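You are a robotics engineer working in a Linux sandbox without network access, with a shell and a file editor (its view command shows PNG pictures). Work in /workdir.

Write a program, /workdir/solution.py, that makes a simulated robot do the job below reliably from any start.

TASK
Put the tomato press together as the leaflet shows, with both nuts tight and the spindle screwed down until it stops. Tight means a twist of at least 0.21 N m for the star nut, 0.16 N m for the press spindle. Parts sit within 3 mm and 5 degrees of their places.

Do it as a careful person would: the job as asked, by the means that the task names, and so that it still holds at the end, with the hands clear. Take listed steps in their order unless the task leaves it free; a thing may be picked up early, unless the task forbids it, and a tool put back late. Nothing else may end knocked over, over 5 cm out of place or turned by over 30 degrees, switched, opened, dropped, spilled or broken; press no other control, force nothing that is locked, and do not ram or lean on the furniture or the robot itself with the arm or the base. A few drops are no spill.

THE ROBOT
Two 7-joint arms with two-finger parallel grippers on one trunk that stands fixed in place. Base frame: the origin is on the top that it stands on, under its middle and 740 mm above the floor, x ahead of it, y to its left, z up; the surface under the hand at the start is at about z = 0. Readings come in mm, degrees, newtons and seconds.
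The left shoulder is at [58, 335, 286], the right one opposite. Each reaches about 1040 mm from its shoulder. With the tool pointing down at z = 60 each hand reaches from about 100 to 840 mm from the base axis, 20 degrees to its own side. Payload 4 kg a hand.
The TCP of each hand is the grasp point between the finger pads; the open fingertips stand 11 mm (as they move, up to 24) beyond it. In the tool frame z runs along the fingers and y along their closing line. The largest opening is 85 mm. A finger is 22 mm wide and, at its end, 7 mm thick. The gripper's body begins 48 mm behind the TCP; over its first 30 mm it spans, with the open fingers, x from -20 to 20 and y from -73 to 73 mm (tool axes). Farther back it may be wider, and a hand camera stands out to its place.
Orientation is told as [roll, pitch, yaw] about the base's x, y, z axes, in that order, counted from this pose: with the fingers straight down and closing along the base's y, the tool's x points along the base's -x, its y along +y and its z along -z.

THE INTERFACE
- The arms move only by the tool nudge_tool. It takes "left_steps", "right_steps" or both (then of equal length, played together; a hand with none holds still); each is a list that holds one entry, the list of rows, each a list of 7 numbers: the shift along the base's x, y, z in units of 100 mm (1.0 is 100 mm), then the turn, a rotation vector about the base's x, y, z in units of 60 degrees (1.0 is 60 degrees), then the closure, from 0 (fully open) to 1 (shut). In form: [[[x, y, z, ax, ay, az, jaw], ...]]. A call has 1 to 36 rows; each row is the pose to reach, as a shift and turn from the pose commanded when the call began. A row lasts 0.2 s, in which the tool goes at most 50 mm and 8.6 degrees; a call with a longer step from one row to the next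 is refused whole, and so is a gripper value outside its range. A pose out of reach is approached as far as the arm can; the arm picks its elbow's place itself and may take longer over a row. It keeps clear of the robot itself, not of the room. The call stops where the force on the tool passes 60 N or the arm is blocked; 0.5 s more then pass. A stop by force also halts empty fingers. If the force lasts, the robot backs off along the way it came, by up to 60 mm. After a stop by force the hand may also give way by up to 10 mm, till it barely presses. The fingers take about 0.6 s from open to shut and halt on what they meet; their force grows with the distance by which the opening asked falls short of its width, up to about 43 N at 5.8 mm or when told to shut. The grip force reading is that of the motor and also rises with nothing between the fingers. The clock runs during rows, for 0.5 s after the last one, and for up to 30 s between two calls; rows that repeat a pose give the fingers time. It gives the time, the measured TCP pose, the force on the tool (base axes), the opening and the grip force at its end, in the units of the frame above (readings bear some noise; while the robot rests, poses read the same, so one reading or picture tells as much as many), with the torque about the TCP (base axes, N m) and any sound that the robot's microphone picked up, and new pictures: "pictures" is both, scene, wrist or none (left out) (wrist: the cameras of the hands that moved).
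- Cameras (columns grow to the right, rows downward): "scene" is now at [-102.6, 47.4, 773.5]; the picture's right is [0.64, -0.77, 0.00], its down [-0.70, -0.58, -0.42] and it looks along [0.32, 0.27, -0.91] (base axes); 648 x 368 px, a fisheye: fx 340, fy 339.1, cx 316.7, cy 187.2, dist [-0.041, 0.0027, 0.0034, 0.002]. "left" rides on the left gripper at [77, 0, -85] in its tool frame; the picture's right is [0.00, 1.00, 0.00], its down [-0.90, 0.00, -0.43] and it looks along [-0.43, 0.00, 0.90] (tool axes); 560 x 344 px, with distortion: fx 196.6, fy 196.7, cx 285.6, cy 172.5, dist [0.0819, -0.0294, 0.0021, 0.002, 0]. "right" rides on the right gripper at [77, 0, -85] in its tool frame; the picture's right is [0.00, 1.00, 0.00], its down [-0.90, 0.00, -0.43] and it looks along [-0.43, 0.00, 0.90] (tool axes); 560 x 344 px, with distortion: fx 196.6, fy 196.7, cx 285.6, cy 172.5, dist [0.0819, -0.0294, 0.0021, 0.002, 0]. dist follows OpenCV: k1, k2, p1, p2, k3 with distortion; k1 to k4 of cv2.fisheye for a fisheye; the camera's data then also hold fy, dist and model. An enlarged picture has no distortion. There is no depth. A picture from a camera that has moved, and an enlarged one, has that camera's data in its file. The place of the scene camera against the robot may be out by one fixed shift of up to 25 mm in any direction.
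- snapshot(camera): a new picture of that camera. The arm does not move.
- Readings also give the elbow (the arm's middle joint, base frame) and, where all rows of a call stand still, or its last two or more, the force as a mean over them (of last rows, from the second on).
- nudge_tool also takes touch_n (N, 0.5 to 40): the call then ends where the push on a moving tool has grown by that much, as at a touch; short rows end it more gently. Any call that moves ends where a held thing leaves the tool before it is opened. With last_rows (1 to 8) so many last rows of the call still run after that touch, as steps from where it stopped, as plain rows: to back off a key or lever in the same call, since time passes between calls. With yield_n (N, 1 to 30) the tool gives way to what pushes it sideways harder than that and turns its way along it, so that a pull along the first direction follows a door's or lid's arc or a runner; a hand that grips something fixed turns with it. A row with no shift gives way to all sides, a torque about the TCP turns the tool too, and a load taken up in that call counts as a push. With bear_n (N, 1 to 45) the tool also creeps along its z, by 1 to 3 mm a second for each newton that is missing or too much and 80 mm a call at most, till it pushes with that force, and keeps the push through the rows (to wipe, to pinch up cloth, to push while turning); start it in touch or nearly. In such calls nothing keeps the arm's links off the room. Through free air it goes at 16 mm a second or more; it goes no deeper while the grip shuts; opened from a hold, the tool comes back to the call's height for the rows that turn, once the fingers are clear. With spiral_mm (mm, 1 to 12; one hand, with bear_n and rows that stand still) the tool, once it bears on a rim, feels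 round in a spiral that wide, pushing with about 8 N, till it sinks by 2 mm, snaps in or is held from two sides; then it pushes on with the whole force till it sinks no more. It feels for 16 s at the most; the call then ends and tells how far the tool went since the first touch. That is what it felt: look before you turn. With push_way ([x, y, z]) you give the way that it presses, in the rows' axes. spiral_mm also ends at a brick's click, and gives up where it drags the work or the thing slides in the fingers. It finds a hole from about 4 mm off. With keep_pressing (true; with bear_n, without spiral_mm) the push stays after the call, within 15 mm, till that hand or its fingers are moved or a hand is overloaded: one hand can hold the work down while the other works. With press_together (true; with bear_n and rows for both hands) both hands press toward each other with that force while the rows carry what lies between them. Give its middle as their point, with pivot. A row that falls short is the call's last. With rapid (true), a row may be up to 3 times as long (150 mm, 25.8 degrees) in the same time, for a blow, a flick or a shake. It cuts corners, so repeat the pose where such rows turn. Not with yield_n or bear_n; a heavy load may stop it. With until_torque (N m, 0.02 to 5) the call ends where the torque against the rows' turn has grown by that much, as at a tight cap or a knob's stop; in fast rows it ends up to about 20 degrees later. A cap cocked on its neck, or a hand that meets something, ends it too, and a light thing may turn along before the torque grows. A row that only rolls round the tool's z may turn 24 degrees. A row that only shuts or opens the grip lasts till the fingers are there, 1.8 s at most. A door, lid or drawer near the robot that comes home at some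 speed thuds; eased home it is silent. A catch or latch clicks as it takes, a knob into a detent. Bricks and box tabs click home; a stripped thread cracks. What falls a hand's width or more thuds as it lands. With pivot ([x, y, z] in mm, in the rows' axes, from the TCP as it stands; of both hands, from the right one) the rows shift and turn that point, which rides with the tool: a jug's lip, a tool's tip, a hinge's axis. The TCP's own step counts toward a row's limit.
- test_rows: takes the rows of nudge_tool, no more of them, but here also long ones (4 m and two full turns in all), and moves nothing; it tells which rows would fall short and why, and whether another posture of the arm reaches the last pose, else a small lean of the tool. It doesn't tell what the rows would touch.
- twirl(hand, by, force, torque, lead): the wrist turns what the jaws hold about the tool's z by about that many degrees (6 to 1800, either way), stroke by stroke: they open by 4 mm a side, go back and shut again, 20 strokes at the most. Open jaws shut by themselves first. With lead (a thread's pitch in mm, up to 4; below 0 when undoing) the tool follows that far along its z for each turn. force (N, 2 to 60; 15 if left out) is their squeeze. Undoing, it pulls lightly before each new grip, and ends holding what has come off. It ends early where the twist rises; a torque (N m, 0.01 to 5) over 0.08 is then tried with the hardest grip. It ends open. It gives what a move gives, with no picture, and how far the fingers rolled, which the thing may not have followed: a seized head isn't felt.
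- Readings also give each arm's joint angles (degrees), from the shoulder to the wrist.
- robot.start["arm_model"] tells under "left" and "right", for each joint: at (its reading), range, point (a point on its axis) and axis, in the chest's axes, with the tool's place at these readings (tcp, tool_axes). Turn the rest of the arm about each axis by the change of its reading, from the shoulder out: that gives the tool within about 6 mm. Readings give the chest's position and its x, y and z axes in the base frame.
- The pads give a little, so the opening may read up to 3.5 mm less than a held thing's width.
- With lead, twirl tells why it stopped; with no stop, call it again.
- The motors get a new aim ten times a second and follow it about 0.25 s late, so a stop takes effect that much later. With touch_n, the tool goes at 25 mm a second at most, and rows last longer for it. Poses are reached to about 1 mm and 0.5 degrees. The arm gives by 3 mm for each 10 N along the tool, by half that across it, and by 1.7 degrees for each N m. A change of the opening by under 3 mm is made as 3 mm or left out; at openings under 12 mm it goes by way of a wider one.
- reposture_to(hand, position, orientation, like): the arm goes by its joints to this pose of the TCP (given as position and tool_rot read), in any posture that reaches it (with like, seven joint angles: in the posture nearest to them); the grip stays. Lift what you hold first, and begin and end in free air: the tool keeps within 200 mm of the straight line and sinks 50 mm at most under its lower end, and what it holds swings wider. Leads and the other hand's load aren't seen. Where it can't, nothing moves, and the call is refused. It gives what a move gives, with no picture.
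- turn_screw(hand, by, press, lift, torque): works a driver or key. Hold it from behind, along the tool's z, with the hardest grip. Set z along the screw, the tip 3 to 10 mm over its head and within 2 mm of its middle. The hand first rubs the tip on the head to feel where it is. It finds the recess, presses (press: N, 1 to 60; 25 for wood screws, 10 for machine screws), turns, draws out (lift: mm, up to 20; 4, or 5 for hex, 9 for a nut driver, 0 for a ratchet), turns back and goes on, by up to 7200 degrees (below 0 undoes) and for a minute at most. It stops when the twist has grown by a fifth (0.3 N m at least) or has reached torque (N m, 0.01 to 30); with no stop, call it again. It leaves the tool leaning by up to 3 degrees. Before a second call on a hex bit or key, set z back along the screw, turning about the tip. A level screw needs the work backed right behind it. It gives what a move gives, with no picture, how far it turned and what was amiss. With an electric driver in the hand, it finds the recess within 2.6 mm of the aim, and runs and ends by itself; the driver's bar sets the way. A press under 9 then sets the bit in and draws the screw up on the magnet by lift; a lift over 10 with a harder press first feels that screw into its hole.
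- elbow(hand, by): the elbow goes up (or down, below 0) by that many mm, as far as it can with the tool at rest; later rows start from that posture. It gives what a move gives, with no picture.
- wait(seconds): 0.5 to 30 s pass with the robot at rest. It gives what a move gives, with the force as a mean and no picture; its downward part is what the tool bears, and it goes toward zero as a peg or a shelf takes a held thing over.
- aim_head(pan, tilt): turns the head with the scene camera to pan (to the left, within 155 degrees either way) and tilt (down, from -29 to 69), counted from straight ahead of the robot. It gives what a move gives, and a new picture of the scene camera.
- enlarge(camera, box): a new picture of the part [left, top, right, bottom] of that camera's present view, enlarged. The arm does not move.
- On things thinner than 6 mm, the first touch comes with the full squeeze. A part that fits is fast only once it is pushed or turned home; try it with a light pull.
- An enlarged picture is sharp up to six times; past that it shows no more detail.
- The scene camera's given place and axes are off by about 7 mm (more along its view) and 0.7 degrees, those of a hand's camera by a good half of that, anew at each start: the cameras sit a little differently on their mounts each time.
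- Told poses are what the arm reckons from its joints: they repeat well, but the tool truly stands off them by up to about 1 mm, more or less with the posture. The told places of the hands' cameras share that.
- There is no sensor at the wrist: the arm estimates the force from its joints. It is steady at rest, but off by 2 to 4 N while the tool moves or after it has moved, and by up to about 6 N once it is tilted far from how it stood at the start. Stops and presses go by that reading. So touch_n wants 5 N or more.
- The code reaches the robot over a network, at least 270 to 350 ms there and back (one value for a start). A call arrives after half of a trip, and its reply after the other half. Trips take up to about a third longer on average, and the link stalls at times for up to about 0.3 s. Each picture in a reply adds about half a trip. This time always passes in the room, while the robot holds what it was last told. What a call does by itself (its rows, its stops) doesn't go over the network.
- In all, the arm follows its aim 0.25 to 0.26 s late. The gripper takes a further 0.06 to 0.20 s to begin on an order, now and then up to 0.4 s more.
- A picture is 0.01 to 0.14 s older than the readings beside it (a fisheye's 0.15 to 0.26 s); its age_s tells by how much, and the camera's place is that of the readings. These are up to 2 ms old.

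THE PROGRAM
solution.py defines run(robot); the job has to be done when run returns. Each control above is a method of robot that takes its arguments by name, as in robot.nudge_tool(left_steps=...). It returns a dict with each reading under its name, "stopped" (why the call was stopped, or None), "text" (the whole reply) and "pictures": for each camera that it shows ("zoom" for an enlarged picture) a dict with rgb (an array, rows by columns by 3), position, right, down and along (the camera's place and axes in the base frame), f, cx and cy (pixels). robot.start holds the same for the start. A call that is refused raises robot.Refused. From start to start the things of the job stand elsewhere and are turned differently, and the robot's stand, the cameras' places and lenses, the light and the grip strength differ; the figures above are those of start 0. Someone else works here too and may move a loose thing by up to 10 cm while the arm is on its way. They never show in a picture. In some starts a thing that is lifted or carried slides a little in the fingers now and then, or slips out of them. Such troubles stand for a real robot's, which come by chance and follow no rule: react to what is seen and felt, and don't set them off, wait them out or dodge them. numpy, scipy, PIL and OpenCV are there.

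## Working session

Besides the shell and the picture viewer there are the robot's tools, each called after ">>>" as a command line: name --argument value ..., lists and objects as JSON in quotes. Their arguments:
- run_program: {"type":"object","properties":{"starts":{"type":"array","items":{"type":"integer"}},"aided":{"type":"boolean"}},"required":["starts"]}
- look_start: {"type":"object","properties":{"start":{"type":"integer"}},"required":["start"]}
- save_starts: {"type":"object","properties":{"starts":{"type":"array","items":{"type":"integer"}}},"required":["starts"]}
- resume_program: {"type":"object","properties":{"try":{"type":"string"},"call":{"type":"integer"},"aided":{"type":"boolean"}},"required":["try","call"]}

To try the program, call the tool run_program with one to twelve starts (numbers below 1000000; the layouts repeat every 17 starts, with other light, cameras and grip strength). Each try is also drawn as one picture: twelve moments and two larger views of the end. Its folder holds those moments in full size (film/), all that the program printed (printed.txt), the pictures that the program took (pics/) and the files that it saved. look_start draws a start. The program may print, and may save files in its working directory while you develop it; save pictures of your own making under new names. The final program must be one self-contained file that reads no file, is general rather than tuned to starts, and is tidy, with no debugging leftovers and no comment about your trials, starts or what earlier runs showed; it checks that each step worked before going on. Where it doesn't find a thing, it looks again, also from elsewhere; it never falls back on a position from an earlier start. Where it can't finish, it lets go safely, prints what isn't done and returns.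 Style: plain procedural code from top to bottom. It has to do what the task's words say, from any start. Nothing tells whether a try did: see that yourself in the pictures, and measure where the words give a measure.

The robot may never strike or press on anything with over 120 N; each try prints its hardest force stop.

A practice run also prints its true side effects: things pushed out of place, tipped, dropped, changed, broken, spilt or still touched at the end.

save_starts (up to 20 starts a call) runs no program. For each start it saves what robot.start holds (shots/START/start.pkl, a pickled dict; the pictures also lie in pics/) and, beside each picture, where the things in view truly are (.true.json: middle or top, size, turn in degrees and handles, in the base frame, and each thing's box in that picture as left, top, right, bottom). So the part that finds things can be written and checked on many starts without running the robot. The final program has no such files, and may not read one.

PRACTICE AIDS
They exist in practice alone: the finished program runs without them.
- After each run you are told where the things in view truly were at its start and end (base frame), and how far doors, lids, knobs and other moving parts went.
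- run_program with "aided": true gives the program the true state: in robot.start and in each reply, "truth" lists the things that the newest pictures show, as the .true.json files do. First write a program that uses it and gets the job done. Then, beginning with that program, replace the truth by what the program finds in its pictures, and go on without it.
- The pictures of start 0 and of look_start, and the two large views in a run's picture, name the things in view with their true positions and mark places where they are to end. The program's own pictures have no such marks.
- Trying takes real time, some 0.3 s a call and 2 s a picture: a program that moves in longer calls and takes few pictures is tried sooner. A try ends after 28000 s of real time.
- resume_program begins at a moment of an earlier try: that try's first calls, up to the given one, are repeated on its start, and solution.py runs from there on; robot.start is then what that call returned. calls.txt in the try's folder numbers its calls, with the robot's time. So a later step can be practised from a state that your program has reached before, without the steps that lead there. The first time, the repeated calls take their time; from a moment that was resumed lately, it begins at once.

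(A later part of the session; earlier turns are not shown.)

```bash
cd /workdir && cat src/j_handle.py
```

```text
# ---------------------------------------------------------------- taking and setting down

def box_round(thing, margin):
    low, high, _ = bounds(thing)
    return grid(*zip(low - margin * (X + Y), high + margin * (X + Y)))


def go_to_see(hand, place, far, tried):
    """Take the empty hand to where its camera sees this place from about so far, and not from the sides tried, to which that is added.

    Returns whether it got there.
    """
    bearing = to_polar(hand, shift(*place) @ DOWN)[0]
    tools = from_polar(hand, grid(bearing + span(-60, 60, 12), span(220, 700, 40), place[2] + far + [-90, -20, 50], [0],
                                  span(-36, 24, 12), span(-110, 110, 55)))
    cameras = tools @ S['camera'][hand]
    local, sides = apply(inv(cameras), place[None])[:, 0], unit(cameras[:, :3, 3] - place)
    costs = np.square((unit(local) - unit(Z - 0.15 * Y)) / 0.3).sum(1) + np.square((np.linalg.norm(local, axis=1) - far) / 90)
    costs += 8 * np.abs(sides[:, 2] - 0.96) + sum(4 * np.exp((sides @ side - 1) / 0.04) for side in tried)
    costs += 2 * roll_costs(hand, tool_pose(hand), tools)
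    best = np.argsort(costs)[:1200]
    best = best[hand_room(hand, tools[best], 0) > 15]
    costs[best] += postures(hand, tools[best])[1] if len(best) else 0
    tall, spots = blocks_of(things('trunk', 'column', 'leaflet')), place + ring(25, 10, 4)
    clear = (n for n in sorted(best, key=lambda n: costs[n])
             if costs[n] < 12 and not any(hidden(solids, pose, cameras[n, :3, 3], spots).any() for solids, pose in tall))
    aim_jaws(hand, 0)
    for _, n in zip(range(8), clear):
        if travel(hand, tools[n]):
            tried.append(sides[n])
            return True
    return False


def examine(hand, thing, margin):
    """Look at a thing and at what is around it. Returns whether it is still there."""
    view = look(hand, box_round(thing, margin))
    notice([view], thing, thing['kind'] if thing.get('fallen') or thing['kind'] in S['fallen'] else None)
    if known(thing) and thing['kind'] in {'stave', *S['fallen']} and thing['support'] < 0.8:
        try_propped(thing, view)
    return known(thing)


def feel(hand, goal, newtons=8, via=None):
    """Go slowly to the goal, or till the hand meets something. Returns how far short it ended."""
    start = tool_pose(hand)
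    play(hand, line(start, goal, 5) if via is None else line(start, via, 5, 3) + line(via, goal, 5), touch_n=newtons)
    log('  feel', (S['read']['stopped'] or '')[:17], (tool_pose(hand) - goal)[:3, 3], force(hand))  #dev
    return distance(tool_pose(hand), goal)


def draw_back(hand, length=APPROACH):
    play(hand, line(tool_pose(hand), tool_pose(hand) @ shift(0, 0, -length), 20))


def approach(plan):
    """Look at a thing from above and from near by, and end with the hand before it. Returns the plan as it is then, or None."""
    hand, thing = plan['hand'], plan['thing']
    for height, margin in ((SAFE_HEIGHT, 110), (0, 20), (0, None)):
        tool = thing['pose'] @ plan['grip']['pose']
        near = tool @ shift(0, 0, -APPROACH)
        aim_jaws(hand, plan['grip']['opening'])
        if (distance(tool_pose(hand), near) > 6 or angle(tool_pose(hand), near) > 6) and not go_over(hand, tool, height, APPROACH):
            S['shunned'].append(tool)
            return None
        if margin:
            if not examine(hand, thing, margin):
                return None
            plan = plan_move(hand, thing, plan['task']) or plan['aim'] == DRAGGING and plan_drag(hand, thing, plan['task'])
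            if not plan:
                return None
    return plan


def drag(plan):
    """Draw a stave over the table under the fingertips, or push another part before them."""
    hand, thing = plan['hand'], plan['thing']
    tool = thing['pose'] @ plan['grip']['pose']
    log(' drag', middle_of(thing), plan['slide'], 'lean', lean(tool), 'open', plan['grip']['opening'], check(thing))  #dev
    if feel(hand, shift(0, 0, -1) @ tool, via=tool @ shift(0, 0, 6 - APPROACH)) < 4:
        start = tool_pose(hand)
        if thing['kind'] == 'stave':
            play(hand, [start] * 4 + line(start, shift(*plan['slide']) @ start, 6), bear_n=9, push_way=[0, 0, -1])
        else:
            feel(hand, shift(*plan['slide'] + 4 * unit(plan['slide'])) @ start, 14)
            thing['fallen'] = True
        log('  dragged', (tool_pose(hand) - start)[:3, 3], force(hand), S['read']['stopped'])  #dev
        thing.update(pose=shift(*(tool_pose(hand) - start)[:2, 3]) @ thing['pose'], blur=3.0)
    S['shunned'].append(tool)
    draw_back(hand)
    examine(hand, thing, 80)


def pick(plan):
    """Grip a thing and lift it. Returns whether the hand holds it."""
    hand, thing, grip = plan['hand'], plan['thing'], plan['grip']
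    tool, shifts = thing['pose'] @ grip['pose'], way_out(hand, thing, grip)
    log(' pick', thing['kind'], hand, middle_of(thing), 'aim', plan['aim'], 'lean', lean(tool), 'open', grip['opening'], check(thing))  #dev
    if feel(hand, tool, via=tool @ shift(0, 0, 6 - APPROACH)) < 3:
        set_jaws(hand, 0)
        log('  gap', gap(hand), force(hand), (tool_pose(hand) - tool)[:3, 3])  #dev
        if -5 < gap(hand) - grip['width'] < 3:
            thing.update(hand=hand, grip=inv(grip['hold']), width=gap(hand), gap=gap(hand), sag=0.0,
                         origin=thing['pose'], fallen=False, doubted=False)
            S['held'][hand] = thing
            corners = [tool_pose(hand)] + [shift(*step) @ tool for step in shifts]
            play(hand, [pose for a, b in zip(corners[:-1], corners[1:]) for pose in line(a, b, 14)])
            log('  lifted', gap(hand), force(hand), S['read']['left_wrist_torque'])  #dev
            return still_held(hand)
        if gap(hand) < 2.5:
            lose(hand, thing)
        set_jaws(hand, max(grip['opening'], gap(hand) + 6))
    S['shunned'].append(tool)
    draw_back(hand)
    return False


def lose(hand, thing, place=None):
    """Note that a part has fallen near this place, or else near the hand, and has to be found anew."""
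    log('  lost', thing['kind'], gap(hand))  #dev
    place = tool_pose(hand)[:3, 3] if place is None else place
    forget(thing)
    S['fallen'].add(thing['kind'])
    S['dropped'].append((hand, thing['kind'], place))
    S['struck'] |= any(np.linalg.norm((middle_of(base) - place)[:2]) < 110 + SHAPES[thing['kind']]['radius'] for base in things('base'))


def still_held(hand):
    """Whether the load is still between the fingers. If they have closed further, it may have slid a long way."""
    thing = S['held'][hand]
    if thing and gap(hand) < 2.5:
        lose(hand, thing)
        S['held'][hand] = None
    elif thing and gap(hand) < thing['gap'] - 3:
        thing.update(gap=gap(hand), sag=SAG)
    return S['held'][hand] is not None


def fit_load(thing, view):
    """The pose of a thing that may have slid or turned between the pads, and how well the view bears it out."""
    kind, tool = thing['kind'], view['tool']
    shape, slides = LOBED.get(kind, SHAPES[kind]), grid(span(-12, 12, 1), [0], span(-8, 17, 1))
    pitches = dict(nut=[0], spindle=span(-18, 18, 3)).get(kind, span(-20, 20, 1 if shape['radius'] > 60 else 2))
    spins = dict(nut=span(-21, 21, 3), spindle=span(-28, 28, 7)).get(kind, span(-21, 21, 7) if kind == 'stave' and thing['width'] > 20 else [0])
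    turns = grid(pitches, span(-6, 6, 3) if kind == 'spindle' else [0], spins)
    turned = [tool @ turn(Y, pitch) @ turn(X, roll) @ thing['grip'] @ turn(Z, spin) for pitch, roll, spin in turns]
    scores = np.array([edge_scores(shape, pose, slides @ tool[:3, :3].T, view, 1 / grain(view, tool[:3, 3]), 200)[0] for pose in turned])
    scores -= 0.004 * (np.linalg.norm(slides, axis=1) + np.linalg.norm(turns * [1, 1, kind not in LOBED], axis=1)[:, None])
    best = {len(turned) // 2, *np.argsort(-scores.max(1))[:5 + len(turned) // 50]}
    guesses = [tool @ thing['grip']] + [shift(*tool[:3, :3] @ slides[scores[n].argmax()]) @ turned[n] for n in best]
    slack = [1, 0.4, 1] + [0 if kind == 'nut' else 1] * 3  # a nut is too short to show how it leans
    fits = [fit(shape, guess, [view], slack, reaches=(2, 1.4, 1.0, 0.6, 0.4), frame=inv(guess) @ tool) for guess in guesses]
    if kind in LOBED:
        fits = [(pose @ turn(Z, -heading((inv(guesses[0]) @ pose)[:, 0])), support) for pose, support in fits]
    doubts = [0.008 * (angle(pose, guesses[0]) + distance(pose, guesses[0])) for pose, _ in fits]
    if kind == 'stave':  # its pocket, right behind it, has much the same outline
        behind = (view['colour'] & (RED | TABLE) > 0) & (view['open'] > 0)
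        doubts = [doubt + 1.5 * np.r_[behind[covered(view, [(shape['solids'], pose)])], 0].mean() for doubt, (pose, _) in zip(doubts, fits)]
    return fits[np.argmax([support - doubt for (_, support), doubt in zip(fits, doubts)])]


def check_load(hand):
    """See how the load sits between the fingers. Returns whether it is there."""
    if not still_held(hand):
        return False
    thing = S['held'][hand]
    corners = apply(thing['grip'], SHAPES[thing['kind']]['corners'])
    view = look(hand, apply(tool_pose(hand), np.vstack([corners + [x, 0, z] for x, z in grid([-13, 13], [-10, 18])])))
    sort_colours(view)
    pose, support = fit_load(thing, view)
    if support < 0.45:
        slid = fit_load(dict(thing, grip=inv(view['tool']) @ shift(0, 0, -0.7 * SAG) @ view['tool'] @ thing['grip']), view)
        pose, support = slid if slid[1] > 0.55 else (pose, support)
    change = inv(view['tool']) @ pose @ inv(thing['grip'])  #dev
    log('  load', thing['kind'], change[:3, 3], rotvec(np.eye(4), change), 'support', '%.2f' % support, check(dict(thing, pose=pose)))  #dev
    thing.update(dict(grip=inv(view['tool']) @ pose, sag=0.0) if support > 0.4 else dict(sag=SAG))
    return True


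def let_go(hand, spare):
    """Open the fingers by this much and draw them off the load."""
    thing = S['held'][hand]
    thing.update(pose=tool_pose(hand) @ thing['grip'], hand=None, blur=1.0)
    S['held'][hand] = None
    set_jaws(hand, max(thing['width'] + spare, gap(hand)))
    draw_back(hand)


def carry_over(hand, pose, height):
    """Carry the load to above this pose of it and see how it sits in the hand. Returns whether it got there."""
    tool = pose @ inv(S['held'][hand]['grip'])
    if go_over(hand, tool, height):
        return check_load(hand)
    if still_held(hand):
        S['shunned'].append(tool)
    return False


def lower(hand, pose):
    """Set the load down at this pose, if the way there is clear and the place is still free."""
    thing = S['held'][hand]
    if not carry_over(hand, pose, SAFE_HEIGHT):
        return
    notice([look(hand)])
    if (pose is thing['origin'] or load_room(hand, thing, pose[None])[0] > 5) and carry_over(hand, pose, 18):
        tool = pose @ inv(thing['grip'])
        play(hand, line(tool_pose(hand), shift(0, 0, 8) @ tool, 10), touch_n=12)
        feel(hand, shift(0, 0, -1.5) @ tool, 6)
        if still_held(hand):
            let_go(hand, 12)
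            thing.update(pose=pose, placed=pose is not thing['origin'], fallen=not right_way_up(dict(thing, pose=pose)) and thing['kind'] != 'stave')


def set_down(plan):
    """Put the load on a free place from which it can be taken better; or else back where it was, or else straight down."""
    hand, thing = plan['hand'], plan['thing']
    for attempt in range(6):
        if still_held(hand):
            grip = dict(plan['grip'], hold=inv(thing['grip']))
            task = plan['task'] if plan['aim'] and attempt < 3 else dict(plan['task'], costs=None)
            pose = best_spot(hand, thing, grip, tool_pose(hand), plan['aim'] or FINAL, task)[0] if things('base') else None
            lower(hand, thing['origin'] if pose is None or attempt == 5 else pose)
    if thing['pose'] is thing['origin']:
        S['shunned'] += [thing['origin'] @ plan['grip']['pose']] * 2
    if still_held(hand):
        feel(hand, shift(0, 0, -lowest(hand, tool_pose(hand)) - thing['sag']) @ tool_pose(hand))
        let_go(hand, 12)
        lose(hand, thing)


# ---------------------------------------------------------------- mounting

def press_top():
    return max(bounds(thing)[1][2] for thing in things('base') + S['seated'])


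def fit_base(pose, view):
    move_press(pose)
    return fit(SHAPES['base'], pose, [view], [3, 3, 1, 0, 0, 2], blocks_of(neighbours(things('base')[0])), (5, 3, 2, 1.2, 0.8, 0.6))


def locate_press(hand, seat):
    """Fit the base closely to a new picture that shows this seat, too. Returns whether it is about where it was thought."""
    base = things('base')[0]
    marks = np.vstack([ring(95, 32, 12), grid([-POST - 12, POST + 12], [0], [14, 112]), seat[:3, 3] + grid(*[[-20, 20]] * 3)])
    view, level = look(hand, apply(base['pose'], marks)), shift(0, 0, -base['pose'][2, 3]) @ base['pose']
    fits = [fit_base(level, view)]
    for yaw, reach in grid(span(-8, 8, 2), [15, 45]) if fits[0][1] < 0.7 else []:
        shifts, turned = grid(span(-reach, reach, 2.5), span(-reach, reach, 2.5), [0]), level @ turn(Z, yaw)
        scores = edge_scores(SHAPES['base'], turned, shifts, view, 2.5 / grain(view, level[:3, 3]), 300)[0]
        fits.append(fit_base(shift(*shifts[scores.argmax()]) @ turned, view))
    pose, support = max(fits, key=lambda each: each[1])
    log('  base', (pose - level)[:3, 3], rotvec(level, pose), pose[2, 3], 'support', '%.2f' % support, check(dict(base, pose=pose)))  #dev
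    if support < 0.55:
        move_press(level)
        notice([look(hand)], base)
        return False
    sort_colours(view)
    base['blur'] = 0.1
    move_press(spout_first(pose, [view]))
    return distance(pose, level) + 2 * angle(pose, level) < 15


def shift_press(plan):
    """Take the press by a post and slide it over the table."""
    hand, grip = plan['hand'], plan['grip']
    aim_jaws(hand, 40)
    for height in (press_top(), 0):
        if not go_over(hand, press_pose() @ grip['pose'], height, APPROACH) or not locate_press(hand, np.eye(4)):
            return
    tool = press_pose() @ grip['pose']
    log(' shift', plan['slide'], hand, lean(tool))  #dev
    if feel(hand, tool, via=tool @ shift(0, 0, 6 - APPROACH)) < 3:
        set_jaws(hand, 0)
        start = tool_pose(hand)
        log('  gap', gap(hand), force(hand))  #dev
        if 14 < gap(hand) < 32:  # the post, or the yoke's foot on it
            play(hand, line(start, shift(*plan['slide']) @ start, 4))
            log('  shifted', (tool_pose(hand) - start)[:3, 3], force(hand))  #dev
            move_press(shift(*(tool_pose(hand) - start)[:2, 3]) @ press_pose())
        set_jaws(hand, 40)
    draw_back(hand)
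    locate_press(hand, np.eye(4))


def off_seat(hand, seat):
    """How far the load is beside its seat, and how far above it."""
    x, y, z = (inv(press_pose()) @ tool_pose(hand) @ S['held'][hand]['grip'])[:3, 3] - seat[:3, 3]
    return np.hypot(x, y), z


def bring_over(hand, seat):
    """Carry the load to just above where it meets the press, by way of a look at both. Returns whether it is there."""
    thing = S['held'][hand]
    for _ in range(3):
        if not things('base') or not carry_over(hand, press_pose() @ seat, press_top() + 14):
            return False
        if locate_press(hand, seat):
            tool = press_pose() @ seat @ inv(thing['grip'])
            play(hand, line(tool_pose(hand), shift(0, 0, tool_pose(hand)[2, 3] - tool[2, 3]) @ tool, 10))
            return feel(hand, shift(0, 0, ENTRY[thing['kind']] + 7) @ tool) < 3
    return False


def push_home(hand, seat):
    """Lower the load onto its seat; if it catches, feel round for it or try a little aside. Returns whether it went in."""
    thing = S['held'][hand]
    kind, entry = thing['kind'], ENTRY[thing['kind']]
    caught = max(2.5, 0.4 * entry)
    for aside in np.vstack([np.zeros(3), ring(2, 0, 4)[[1, 3, 0, 2]]]):
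        if not check_load(hand) or not locate_press(hand, seat):
            return False
        tool = press_pose() @ seat @ shift(*aside) @ inv(thing['grip'])
        play(hand, line(tool_pose(hand), shift(0, 0, entry + 5) @ tool, 10))
        feel(hand, shift(0, 0, -12 if kind in THREADS else -6) @ tool)
        log('  seat height', np.array(off_seat(hand, seat)))  #dev
        # feeling round would swing a stave between the pads
        if still_held(hand) and off_seat(hand, seat)[1] > caught and kind != 'stave':
            play(hand, [tool_pose(hand)] * 3, bear_n=10, spiral_mm=4, push_way=[0, 0, -1])
            log('  spiral', S['read']['stopped'], (inv(press_pose()) @ tool_pose(hand) @ thing['grip'])[:3, 3] - seat[:3, 3])  #dev
        if still_held(hand) and off_seat(hand, seat)[1] > 2.5:
            feel(hand, shift(0, 0, -7 - off_seat(hand, seat)[1]) @ tool_pose(hand), 12)
        if not still_held(hand):
            return False
        beside, above = off_seat(hand, seat)
        if beside < 7 and -8 < above < caught:
            return True
        play(hand, line(tool_pose(hand), shift(0, 0, entry + 7 - above) @ tool_pose(hand), 8))
    return False


def tighten(hand, thing, seat):
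    """Screw down what is between the fingers. Returns whether it stopped, twice running, at the twist that makes it tight."""
    thread, stops = THREADS[thing['kind']], 0
    for _ in range(14):
        stopped = command('twirl', hand=hand, by=400, force=20, torque=thread['torque'], lead=thread['pitch']) or ''
        log('  twirl', S['read']['text'][S['read']['text'].find('fingers rolled'):], (inv(press_pose()) @ tool_pose(hand))[:3, 3] - seat[:3, 3] * [1, 1, 0], joints(hand), check(dict(thing, pose=press_pose() @ seat)))  #dev
        stops = stops + 1 if 'torque asked' in stopped else 0
        if stops == 2 or 'nothing' in stopped:
            break
        # the wrist strays over many strokes, so the open fingers go back to the thread's axis
        aim_jaws(hand, max(thing['width'] + 10, gap(hand)))
        start = wound_back(hand, thing['kind'], (press_pose() @ seat)[:3, 3])
        play(hand, polar_way(hand, to_polar(hand, tool_pose(hand)), to_polar(hand, start)))
    return stops == 2


def inspect(hand, thing):
    """Where a new picture shows a part that should be on its seat, how well it bears that out, and whether that is off the seat."""
    view = look(hand, box_round(dict(thing, pose=shift(0, 0, 8) @ thing['pose']), 25))
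    sort_colours(view)
    slack, options = [0.7, 0.7, 3, 1, 1, 1] if thing['kind'] in THREADS else [3, 3, 3, 2, 2, 2], dict(others=blocks_of(neighbours(thing)))
    fits = [fit_part(thing['kind'], shift(0, 0, up) @ thing['pose'], view, slack, np.eye(4), options) for up in (0, 5, 10, 16, 23)]
    pose, support = max(fits, key=lambda each: each[1] - 0.006 * distance(each[0], thing['pose']))
    off, tilt = middle_of(dict(thing, pose=pose)) - middle_of(thing), tilt_of(inv(thing['pose']) @ pose)
    log('  sits', off, tilt, 'support', '%.2f' % support, check(thing))  #dev
    return pose, support, support > 0.5 and (np.linalg.norm(off[:2]) > 4 or off[2] > 5.5 or tilt > 5)


def note_seated(thing, seat, slack=False):
    thing.update(seat=seat, slack=slack)
    S['seated'].append(thing)
    follow_base()


def mount(plan):
    """Put the load on its seat in the press. Returns whether it is there."""
    hand, thing = plan['hand'], plan['thing']
    kind, tight = thing['kind'], False
    seat, cost = best_seat(hand, thing, plan['grip'], tool_pose(hand), plan['task']['seats'])
    if cost > 99:
        return False
    if not bring_over(hand, seat) or not push_home(hand, seat):
        if S['held'][hand]:
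            S['dropped'].append((hand, kind, tool_pose(hand)[:3, 3]))  # another part may have fallen in its way
        return False
    if kind in THREADS:
        tight = tighten(hand, thing, seat)
        seat = shift(0, 0, THREADS[kind]['end'] - seat[2, 3]) @ seat
    let_go(hand, 8)
    if kind in THREADS:
        locate_press(hand, seat)
    thing['pose'] = press_pose() @ seat if things('base') else thing['pose']
    pose, support, astray = inspect(hand, thing)
    if support < 0.55 and not tight and go_to_see(hand, middle_of(thing), 250, []):
        pose, support, astray = max((pose, support, astray), inspect(hand, thing), key=lambda each: each[1])
    if tight or support > 0.42 and not astray:
        note_seated(thing, seat, kind in THREADS and (astray or not tight))
    elif astray:
        thing.update(pose=pose, fallen=True)
    else:
        lose(hand, thing)
    return 'seat' in thing
```

```bash
cd /workdir && cat src/k_job.py && sed -n 85,195p src/c_see.py
```

```text
# ---------------------------------------------------------------- the job

PATIENCE = 5000.0  # seconds, after which the job is given up
LOOKOUT_HEIGHT = 430.0
# for each hand, the lookouts round its arm's foot: bearing, distance and the fingers' lean
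LOOKOUTS = dict(right=[(-5, 380, -20), (35, 380, -10), (72, 380, -5)],
                left=[(88, 430, -25), (70, 260, 0), (48, 430, -25), (8, 380, -15), (-35, 360, -5), (-62, 300, 5)])
PARKED = dict(right=(-30, 270), left=(60, 330))
JOB = [('plate', 0), ('block', 0)] + [('stave', n) for n in range(10)] + [('hoop', 0), ('yoke', 0), ('nut', 0), ('nut', 1), ('spindle', 0)]


def lookout(hand, bearing, reach, tilt=0):
    return from_polar(hand, [[bearing, reach, LOOKOUT_HEIGHT, 0, tilt, 0]])[0]


def park(hand):
    travel(hand, lookout(hand, *PARKED[hand]))
    note_rest(hand)


def use(hand):
    """Get the other arm out of this one's way."""
    if S['active'] != hand:
        park(S['active'])
        S['active'] = hand


def survey():
    """Views of the whole table from both hands."""
    views = []
    for hand in ('right', 'left'):
        aim_jaws(hand, 0)
        for spot in LOOKOUTS[hand]:
            if travel(hand, lookout(hand, *spot)):
                views.append(look(hand))
        if hand == 'right':
            park(hand)
    return views


def begin(robot):
    """Learn where the cameras sit, raise the hands, and find the room and all that is on the table."""
    S.update(robot=robot, read=robot.start, arm=robot.start['arm_model'], chest=np.array(robot.start['chest position']),
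             held=dict(left=None, right=None), jaw=dict(left=0.0, right=0.0), rods=dict(left=[], right=[]), active='left',
             seated=[], dropped=[], fallen=set(), struck=False, shunned=[], table={}, spout=np.zeros(3), clutter=np.full((MAP_SIZE, MAP_SIZE), 99, np.float32))
    S['things'] = [dict(kind='trunk', pose=np.eye(4))] + [dict(kind='column', arm=hand, pose=shift(*arm_foot(hand))) for hand in SIDE]
    S['camera'] = {hand: inv(tool_pose(hand)) @ camera_pose(robot.start['pictures'][hand]) for hand in SIDE}
    for hand in SIDE:
        S['camera'][hand] = true_camera(hand, robot.enlarge(camera=hand, box=[135, 150, 435, 334])['pictures']['zoom'])[0]
        aim_jaws(hand, 0)
        polar = to_polar(hand, tool_pose(hand))
        play(hand, line(tool_pose(hand), from_polar(hand, [[polar[0], min(polar[1], 400), LOOKOUT_HEIGHT, *polar[3:]]])[0]))
    views = survey()
    learn_table_tone(views)
    for view in views:
        sort_colours(view)
    S['things'].append(find_room(views))
    S['things'] += find_leaflets(views)
    notice(views)
    map_clutter(views)


def has_new(kind, before):
    return any(all(thing is not old for old in before) for thing in loose(kind))


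def fell_into_place(hand, kind, place, seat):
    """Whether a part that fell at this place has ended on its seat."""
    if kind in THREADS or not things('base') or np.linalg.norm(apply(inv(press_pose() @ seat), place[None])[0, :2]) > 70:
        return False
    if not go_to_see(hand, (press_pose() @ seat)[:3, 3], 280, []) or not locate_press(hand, seat):
        return False
    thing = dict(kind=kind, pose=press_pose() @ seat)
    for other in loose(kind):
        if np.linalg.norm(middle_of(other) - middle_of(thing)) < 60:
            forget(other)
    _, support, astray = inspect(hand, thing)
    if support > 0.72 and not astray:
        note_seated(thing, seat)
    return 'seat' in thing


def borne_out_again(hand, thing):
    """Whether a view from another side, if there is any to be had, bears out what seemed to be a fallen part."""
    tried, before = [unit(thing.pop('seen_from') - middle_of(thing))], dict(thing)
    while len(tried) < 4 and go_to_see(hand, middle_of(thing), 285, tried):
        view = look(hand, box_round(thing, 70))
        sort_colours(view)
        if tried[-1] @ tried[0] < 0.97 and settle(thing, [view], 6) and thing['support'] > 0.52:
            return True
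        thing.update(before)
    log('   ghost', thing['kind'], middle_of(thing), len(tried))  #dev
    return len(tried) == 1


def confirm_fallen(hand):
    for thing in loose(*TOPPLED):
        if 'seen_from' in thing and not borne_out_again(hand, thing):
            forget(thing)


def hunt(hand, kind, place):
    """Look for a part that fell near this place, from several sides."""
    before, place, tried = loose(kind), place * [1, 1, 0], []
    for far, margin in ((320, 130), (320, 130), (320, 200), (420, 330)):
        if go_to_see(hand, place, far, tried):
            notice([look(hand, place + grid([-margin, margin], [-margin, margin], [0, 60]))], fallen=kind)
            confirm_fallen(hand)
            if has_new(kind, before) or not lacking(kind):
                return


def search(kind, fallen):
    """Look over the table again, in more detail, till another thing of this kind shows; it may have fallen over."""
    before = loose(kind)
    for thing in before:
        thing.update(blur=9.0, doubted=True)
    for hand in SIDE:
        for spot in sorted(LOOKOUTS[hand], key=lambda spot: distance(lookout(hand, *spot), tool_pose(hand))):
            use(hand)
            aim_jaws(hand, 0)
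            if travel(hand, lookout(hand, *spot)):
                whole = look(hand)
                quarters = [look(hand, ground(whole, corner + grid([0, 230], [0, 135]))) for corner in grid([70, 260], [10, 110])]
                notice([whole] + quarters)
                for view in quarters if fallen and not has_new(kind, before) else []:
                    notice([view], fallen=kind)
                confirm_fallen(hand)
                if has_new(kind, before):
                    return


def better_hand(thing, task):
    """The hand to try first: the right one for what the trunk shields from the left, the mounting one for what is ready for it."""
    x, y, _ = middle_of(thing)
    return 'right' if x < 90 and y < 0 and not thing.get('placed') else task['fitter'] if right_way_up(thing) else 'left'


def choose(kind, task):
    """The plan for the handiest thing of this kind: first one that has fallen, then one that stands, then the nearest."""
    order = sorted(loose(kind), key=lambda thing: (not thing.get('fallen'), not right_way_up(thing),
                                                   np.linalg.norm(middle_of(thing)[:2] - arm_foot('left')) - 10 * middle_of(thing)[2]))
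    choices = [(better_hand(thing, task), thing) for thing in order]
    choices += [(OTHER_HAND[hand], thing) for hand, thing in choices]
    plans = (planner(hand, thing, task) for planner in (plan_move, plan_clearing, plan_drag) for hand, thing in choices)
    return next(filter(None, plans), None)


def carry_out(plan):
    """Make the planned move with a part. Returns whether that has mounted it."""
    use(plan['hand'])
    plan = approach(plan)
    if plan and plan['aim'] == DRAGGING:
        drag(plan)
    elif plan and pick(plan):
        if not plan['aim'] and mount(plan):
            return True
        set_down(plan)
    return False


def bring_within_reach(margin, lengths):
    """Slide the press a little if a post stands where no hand could turn its nut, or only just."""
    for _ in range(3):
        S['shunned'] = []
        plan = things('base') and nut_costs(margin).max() > 99 and plan_shift(nut_costs(margin).argmax(), lengths)
        if not plan:
            return
        use(plan['hand'])
        shift_press(plan)


def do_step(kind, place):
    """Bring a part of this kind to its place in the press. Returns whether it sits there."""
    if kind in ('plate', 'yoke', 'nut'):
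        bring_within_reach(0 if kind == 'nut' else 4, [20, 34, 46] + [64, 84, 120] * (kind != 'plate'))
    seats, setbacks = seats_for(kind, place), 0
    S['shunned'] = []
    for _ in range(40):
        if S['read']['t'] > PATIENCE:
            break
        while S['dropped']:
            hand, dropped, where = S['dropped'].pop()
            setbacks = 0
            if dropped == kind and fell_into_place(hand, kind, where, seats[0]):
                return True
            hunt(hand, dropped, where)
        confirm_fallen(S['active'])
        task = make_task(kind, seats) if things('base') else None
        log(' task', task and task['fitter'], task and task['cost'])  #dev
        plan = task and task['cost'] < 99 and choose(kind, task)
        if plan:
            if carry_out(plan):
                return True
            continue
        setbacks += 1
        if setbacks > (4 if loose(kind) else 2):
            break
        S['shunned'] = []
        if not task:
            search('base', False)
        elif task['cost'] < 99:
            search(kind, setbacks > 1 or kind in S['fallen'])
        else:
            hunt(S['active'], kind, (press_pose() @ seats[0])[:3, 3])
    return False


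def mind_block():
    """After a fall on the press, see whether the thrust block is still on its pin and put it back if not. Returns whether all is well."""
    hand, tried = S['active'], []
    block = next((thing for thing in things('block') if 'seat' in thing and S['struck']), None)
    S['struck'] = False
    while block and len(tried) < 3 and go_to_see(hand, middle_of(block), 260, tried):
        _, support, astray = inspect(hand, block)
        if support > 0.5 and not astray:
            return True
    if not tried:
        return True
    S['seated'] = [thing for thing in S['seated'] if thing is not block]
    lose(hand, block, middle_of(block))
    return do_step('block', 0)


def report():
    """Print what is left undone."""
    for kind in dict(JOB):
        seated = [thing for thing in S['seated'] if thing['kind'] == kind]
        if len(seated) < COUNTS[kind]:
            print('Not done: %s, %d of %d in the press.' % (kind, len(seated), COUNTS[kind]))
        if any(thing['slack'] for thing in seated):
            print('Not done: %s on its thread, but not surely tight.' % kind)


def run(robot):
    begin(robot)
    for kind, place in JOB:
        log('STEP', kind, place)  #dev
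        if not do_step(kind, place) or not mind_block():
            break
    park(S['active'])
    report()
    strip = (pixels[:, None, None] + offsets[:, None, None] * normal[:, None, None]
             + np.array([-2.0, 0, 2])[:, None] * tangent[:, None, None])
    profile = lookup(view['tone'], strip.clip(0, np.array(view['tone'].shape[1::-1]) - 1)).mean(2)
    slope = np.linalg.norm(profile[:, 2:] - profile[:, :-2], axis=2)
    before, here, after = slope[:, :-2], slope[:, 1:-1], slope[:, 2:]
    clear = here / (here + 0.12) * ((here >= before) & (here >= after))
    best = (clear * np.exp(-0.8 * (offsets[2:-2] / size) ** 2)).argmax(1)
    a, b, c, clear = (v[np.arange(len(points)), best] for v in (before, here, after, clear))
    off = best - size + ((a - c) / np.minimum(2 * (a - 2 * b + c), -1e-6)).clip(-0.5, 0.5)
    return pixels, normal, off, clear * (b > 0.045), depth


def fit(shape, pose, views, slack, others=(), reaches=(4, 3, 2, 1.2, 0.8), frame=np.eye(4)):
    """Move a shape till its edges lie on those in the views.

    slack says how far it may go along and about the three axes of a frame that rides with it (mm, degrees).
    Its outline may swell a little besides, so that a thin thing's width doesn't decide how far off it is.
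    Returns the pose and the share of its shown edges that the pictures bear out.
    """
    slack = np.r_[np.array(slack, float) * np.repeat([1, np.pi / 180], 3) + 1e-6, 0.3]
    total, support = np.zeros(7), 0.0
    for reach in reaches:
        rows, misses, clears, lengths, scales = [], [], [], [], []
        for view in views:
            index = shown_edges(shape, pose, view, others)
            index = index[in_sight(view, apply(pose, shape['points'][index]))]
            if len(index) < 12:
                continue
            local, along = shape['points'][index], shape['along'][index] @ pose[:3, :3].T
            pixels, normal, off, clear, depth = find_edges(view, apply(pose, local), along, reach)
            sideways = np.c_[normal, -((pixels - view['centre']) * normal).sum(1) / view['f']] @ view['axes'].T @ (pose @ frame)[:3, :3]
            outward = (sideways * ((shape['first'] + shape['second'])[index] @ frame[:3, :3])).sum(1)
            swell = np.sign(outward) * np.not_equal(*faces_shown(shape, pose, view))[index]
            rows.append(np.c_[sideways, np.cross(apply(inv(frame), local), sideways), swell])
            misses.append(off * depth / view['f'])
            clears.append(clear)
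            # an edge that is seen nearly end on counts for less
            lengths.append(np.minimum(1, 2 * np.linalg.norm(np.cross(along, unit(apply(pose, local) - view['eye'])), axis=1)) ** 2)
            scales.append(np.maximum(reach / 3, 0.5 * depth / view['f']))
        if not rows:
            return pose, 0.0
        rows, misses, clears, lengths, scales = (np.concatenate(v) for v in (rows, misses, clears, lengths, scales))
        step = np.zeros(7)
        for n in range(6):
            w = clears * lengths / (1 + ((misses - rows @ step) / (scales * (2 if n < 2 else 1))) ** 2) ** 2 / (2 * scales) ** 2
            step = np.linalg.solve((rows.T * w) @ rows + np.diag(slack ** -2), (rows.T * w) @ misses - total / slack ** 2)
        pose, total = pose @ frame @ twist(step[:6]) @ inv(frame), total + np.r_[step[:6], 0]
        support = np.average((clears > 0.3) & (np.abs(misses - rows @ step) < np.maximum(min(0.7, reach), 2 * scales)), weights=lengths)
    return pose, support



def edge_maps(view, slop):
    """For each of eight directions, how clear an edge that runs that way is within slop pixels."""
    if slop not in view:
        tone = cv2.GaussianBlur(view['tone'], (0, 0), 0.6)
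        gx, gy = (cv2.Sobel(tone, cv2.CV_32F, a, 1 - a, scale=0.25) for a in (1, 0))
        across = np.arctan2(2 * (gx * gy).sum(2), (gx * gx - gy * gy).sum(2)) / 2
        slope = np.sqrt((gx * gx + gy * gy).sum(2))
        clear = slope / (slope + 0.12) * (slope > 0.04) * view.get('fresh', 1)
        rows, columns = np.indices(slope.shape, np.float32)
        for side in (1, -1):
            clear *= slope >= cv2.remap(slope, columns + side * np.cos(across), rows + side * np.sin(across), cv2.INTER_LINEAR)
        maps = []
        for k in range(8):
            spread = best = (255 * clear * np.maximum(-np.cos(2 * across - k * np.pi / 4), 0) ** 3).astype(np.uint8)
            for n in range(1, slop + 1):
                spread = cv2.dilate(spread, cv2.getStructuringElement(cv2.MORPH_CROSS if n % 2 else cv2.MORPH_RECT, (3, 3)))
                best = np.maximum(best, cv2.convertScaleAbs(spread, alpha=1 - 0.6 * (n / (slop + 0.5)) ** 2))
            maps.append(best)
        view[slop] = np.array(maps)
    return view[slop]


def pixel_table(view, points, shifts):
    """Rows and columns of the points, moved by each of the shifts."""
    local = ((points - view['eye']) @ view['axes']).astype(np.float32) + (shifts @ view['axes']).astype(np.float32)[:, None]
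    scale = np.float32(view['f']) / np.maximum(local[..., 2], 1)
    return tuple((local[..., k] * scale + np.float32(view['centre'][k] + 0.5)).clip(0, size - 1).astype(np.int32)
                 for k, size in zip((1, 0), view['tone'].shape))


def edge_scores(shape, pose, shifts, view, slop, samples=64):
    """How well the view's edges bear out the shape at this pose, moved by each of the shifts, and how much of it shows."""
    index = shown_edges(shape, pose, view, samples=2 * samples)
    if len(index) < 4:
        return np.zeros(len(shifts)), np.zeros(len(shifts))
    index = index[np.linspace(0, len(index) - 1, min(samples, len(index))).astype(int)]
    points = apply(pose, shape['points'][index])
    way = project(view, points + shape['along'][index] @ pose[:3, :3].T)[0] - project(view, points)[0]
    rows, columns = pixel_table(view, points, shifts)
    shown = view['open'][rows, columns]
    clear = edge_maps(view, int(np.clip(round(slop), 1, 12)))[np.round(heading(way) / 22.5).astype(int) % 8, rows, columns]
    return (clear * shown).sum(1) / (255 * np.maximum(shown.sum(1), 1)), shown.mean(1)


def facing_spots(shape, pose, view):
    """The places and colours of those spots on a shape that face the camera."""
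    eye = apply(inv(pose), view['eye'][None])[0]
    facing = (unit(eye - shape['spots']) * shape['spot_normals']).sum(1) > 0.2
    colours, upward = shape['spot_colours'], shape['spot_normals'] @ pose[2, :3]
    shaded, mirrors = (colours == WOOD) & (upward < 0.5), (colours == PALE | DARK) & (upward < 0.9)
    return apply(pose, shape['spots'][facing]), (colours | np.uint8(BROWN) * shaded | np.uint8(TABLE | OTHER) * mirrors)[facing]


def colour_scores(shape, pose, shifts, view):
    """The share of the shape's spots that have their colour in the view, for each of the shifts."""
    points, colours = facing_spots(shape, pose, view)
    rows, columns = pixel_table(view, points, shifts)
    shown = view['open'][rows, columns]
    return (((view['colour'][rows, columns] & colours) > 0) * shown).sum(1) / np.maximum(shown.sum(1), 1)
```

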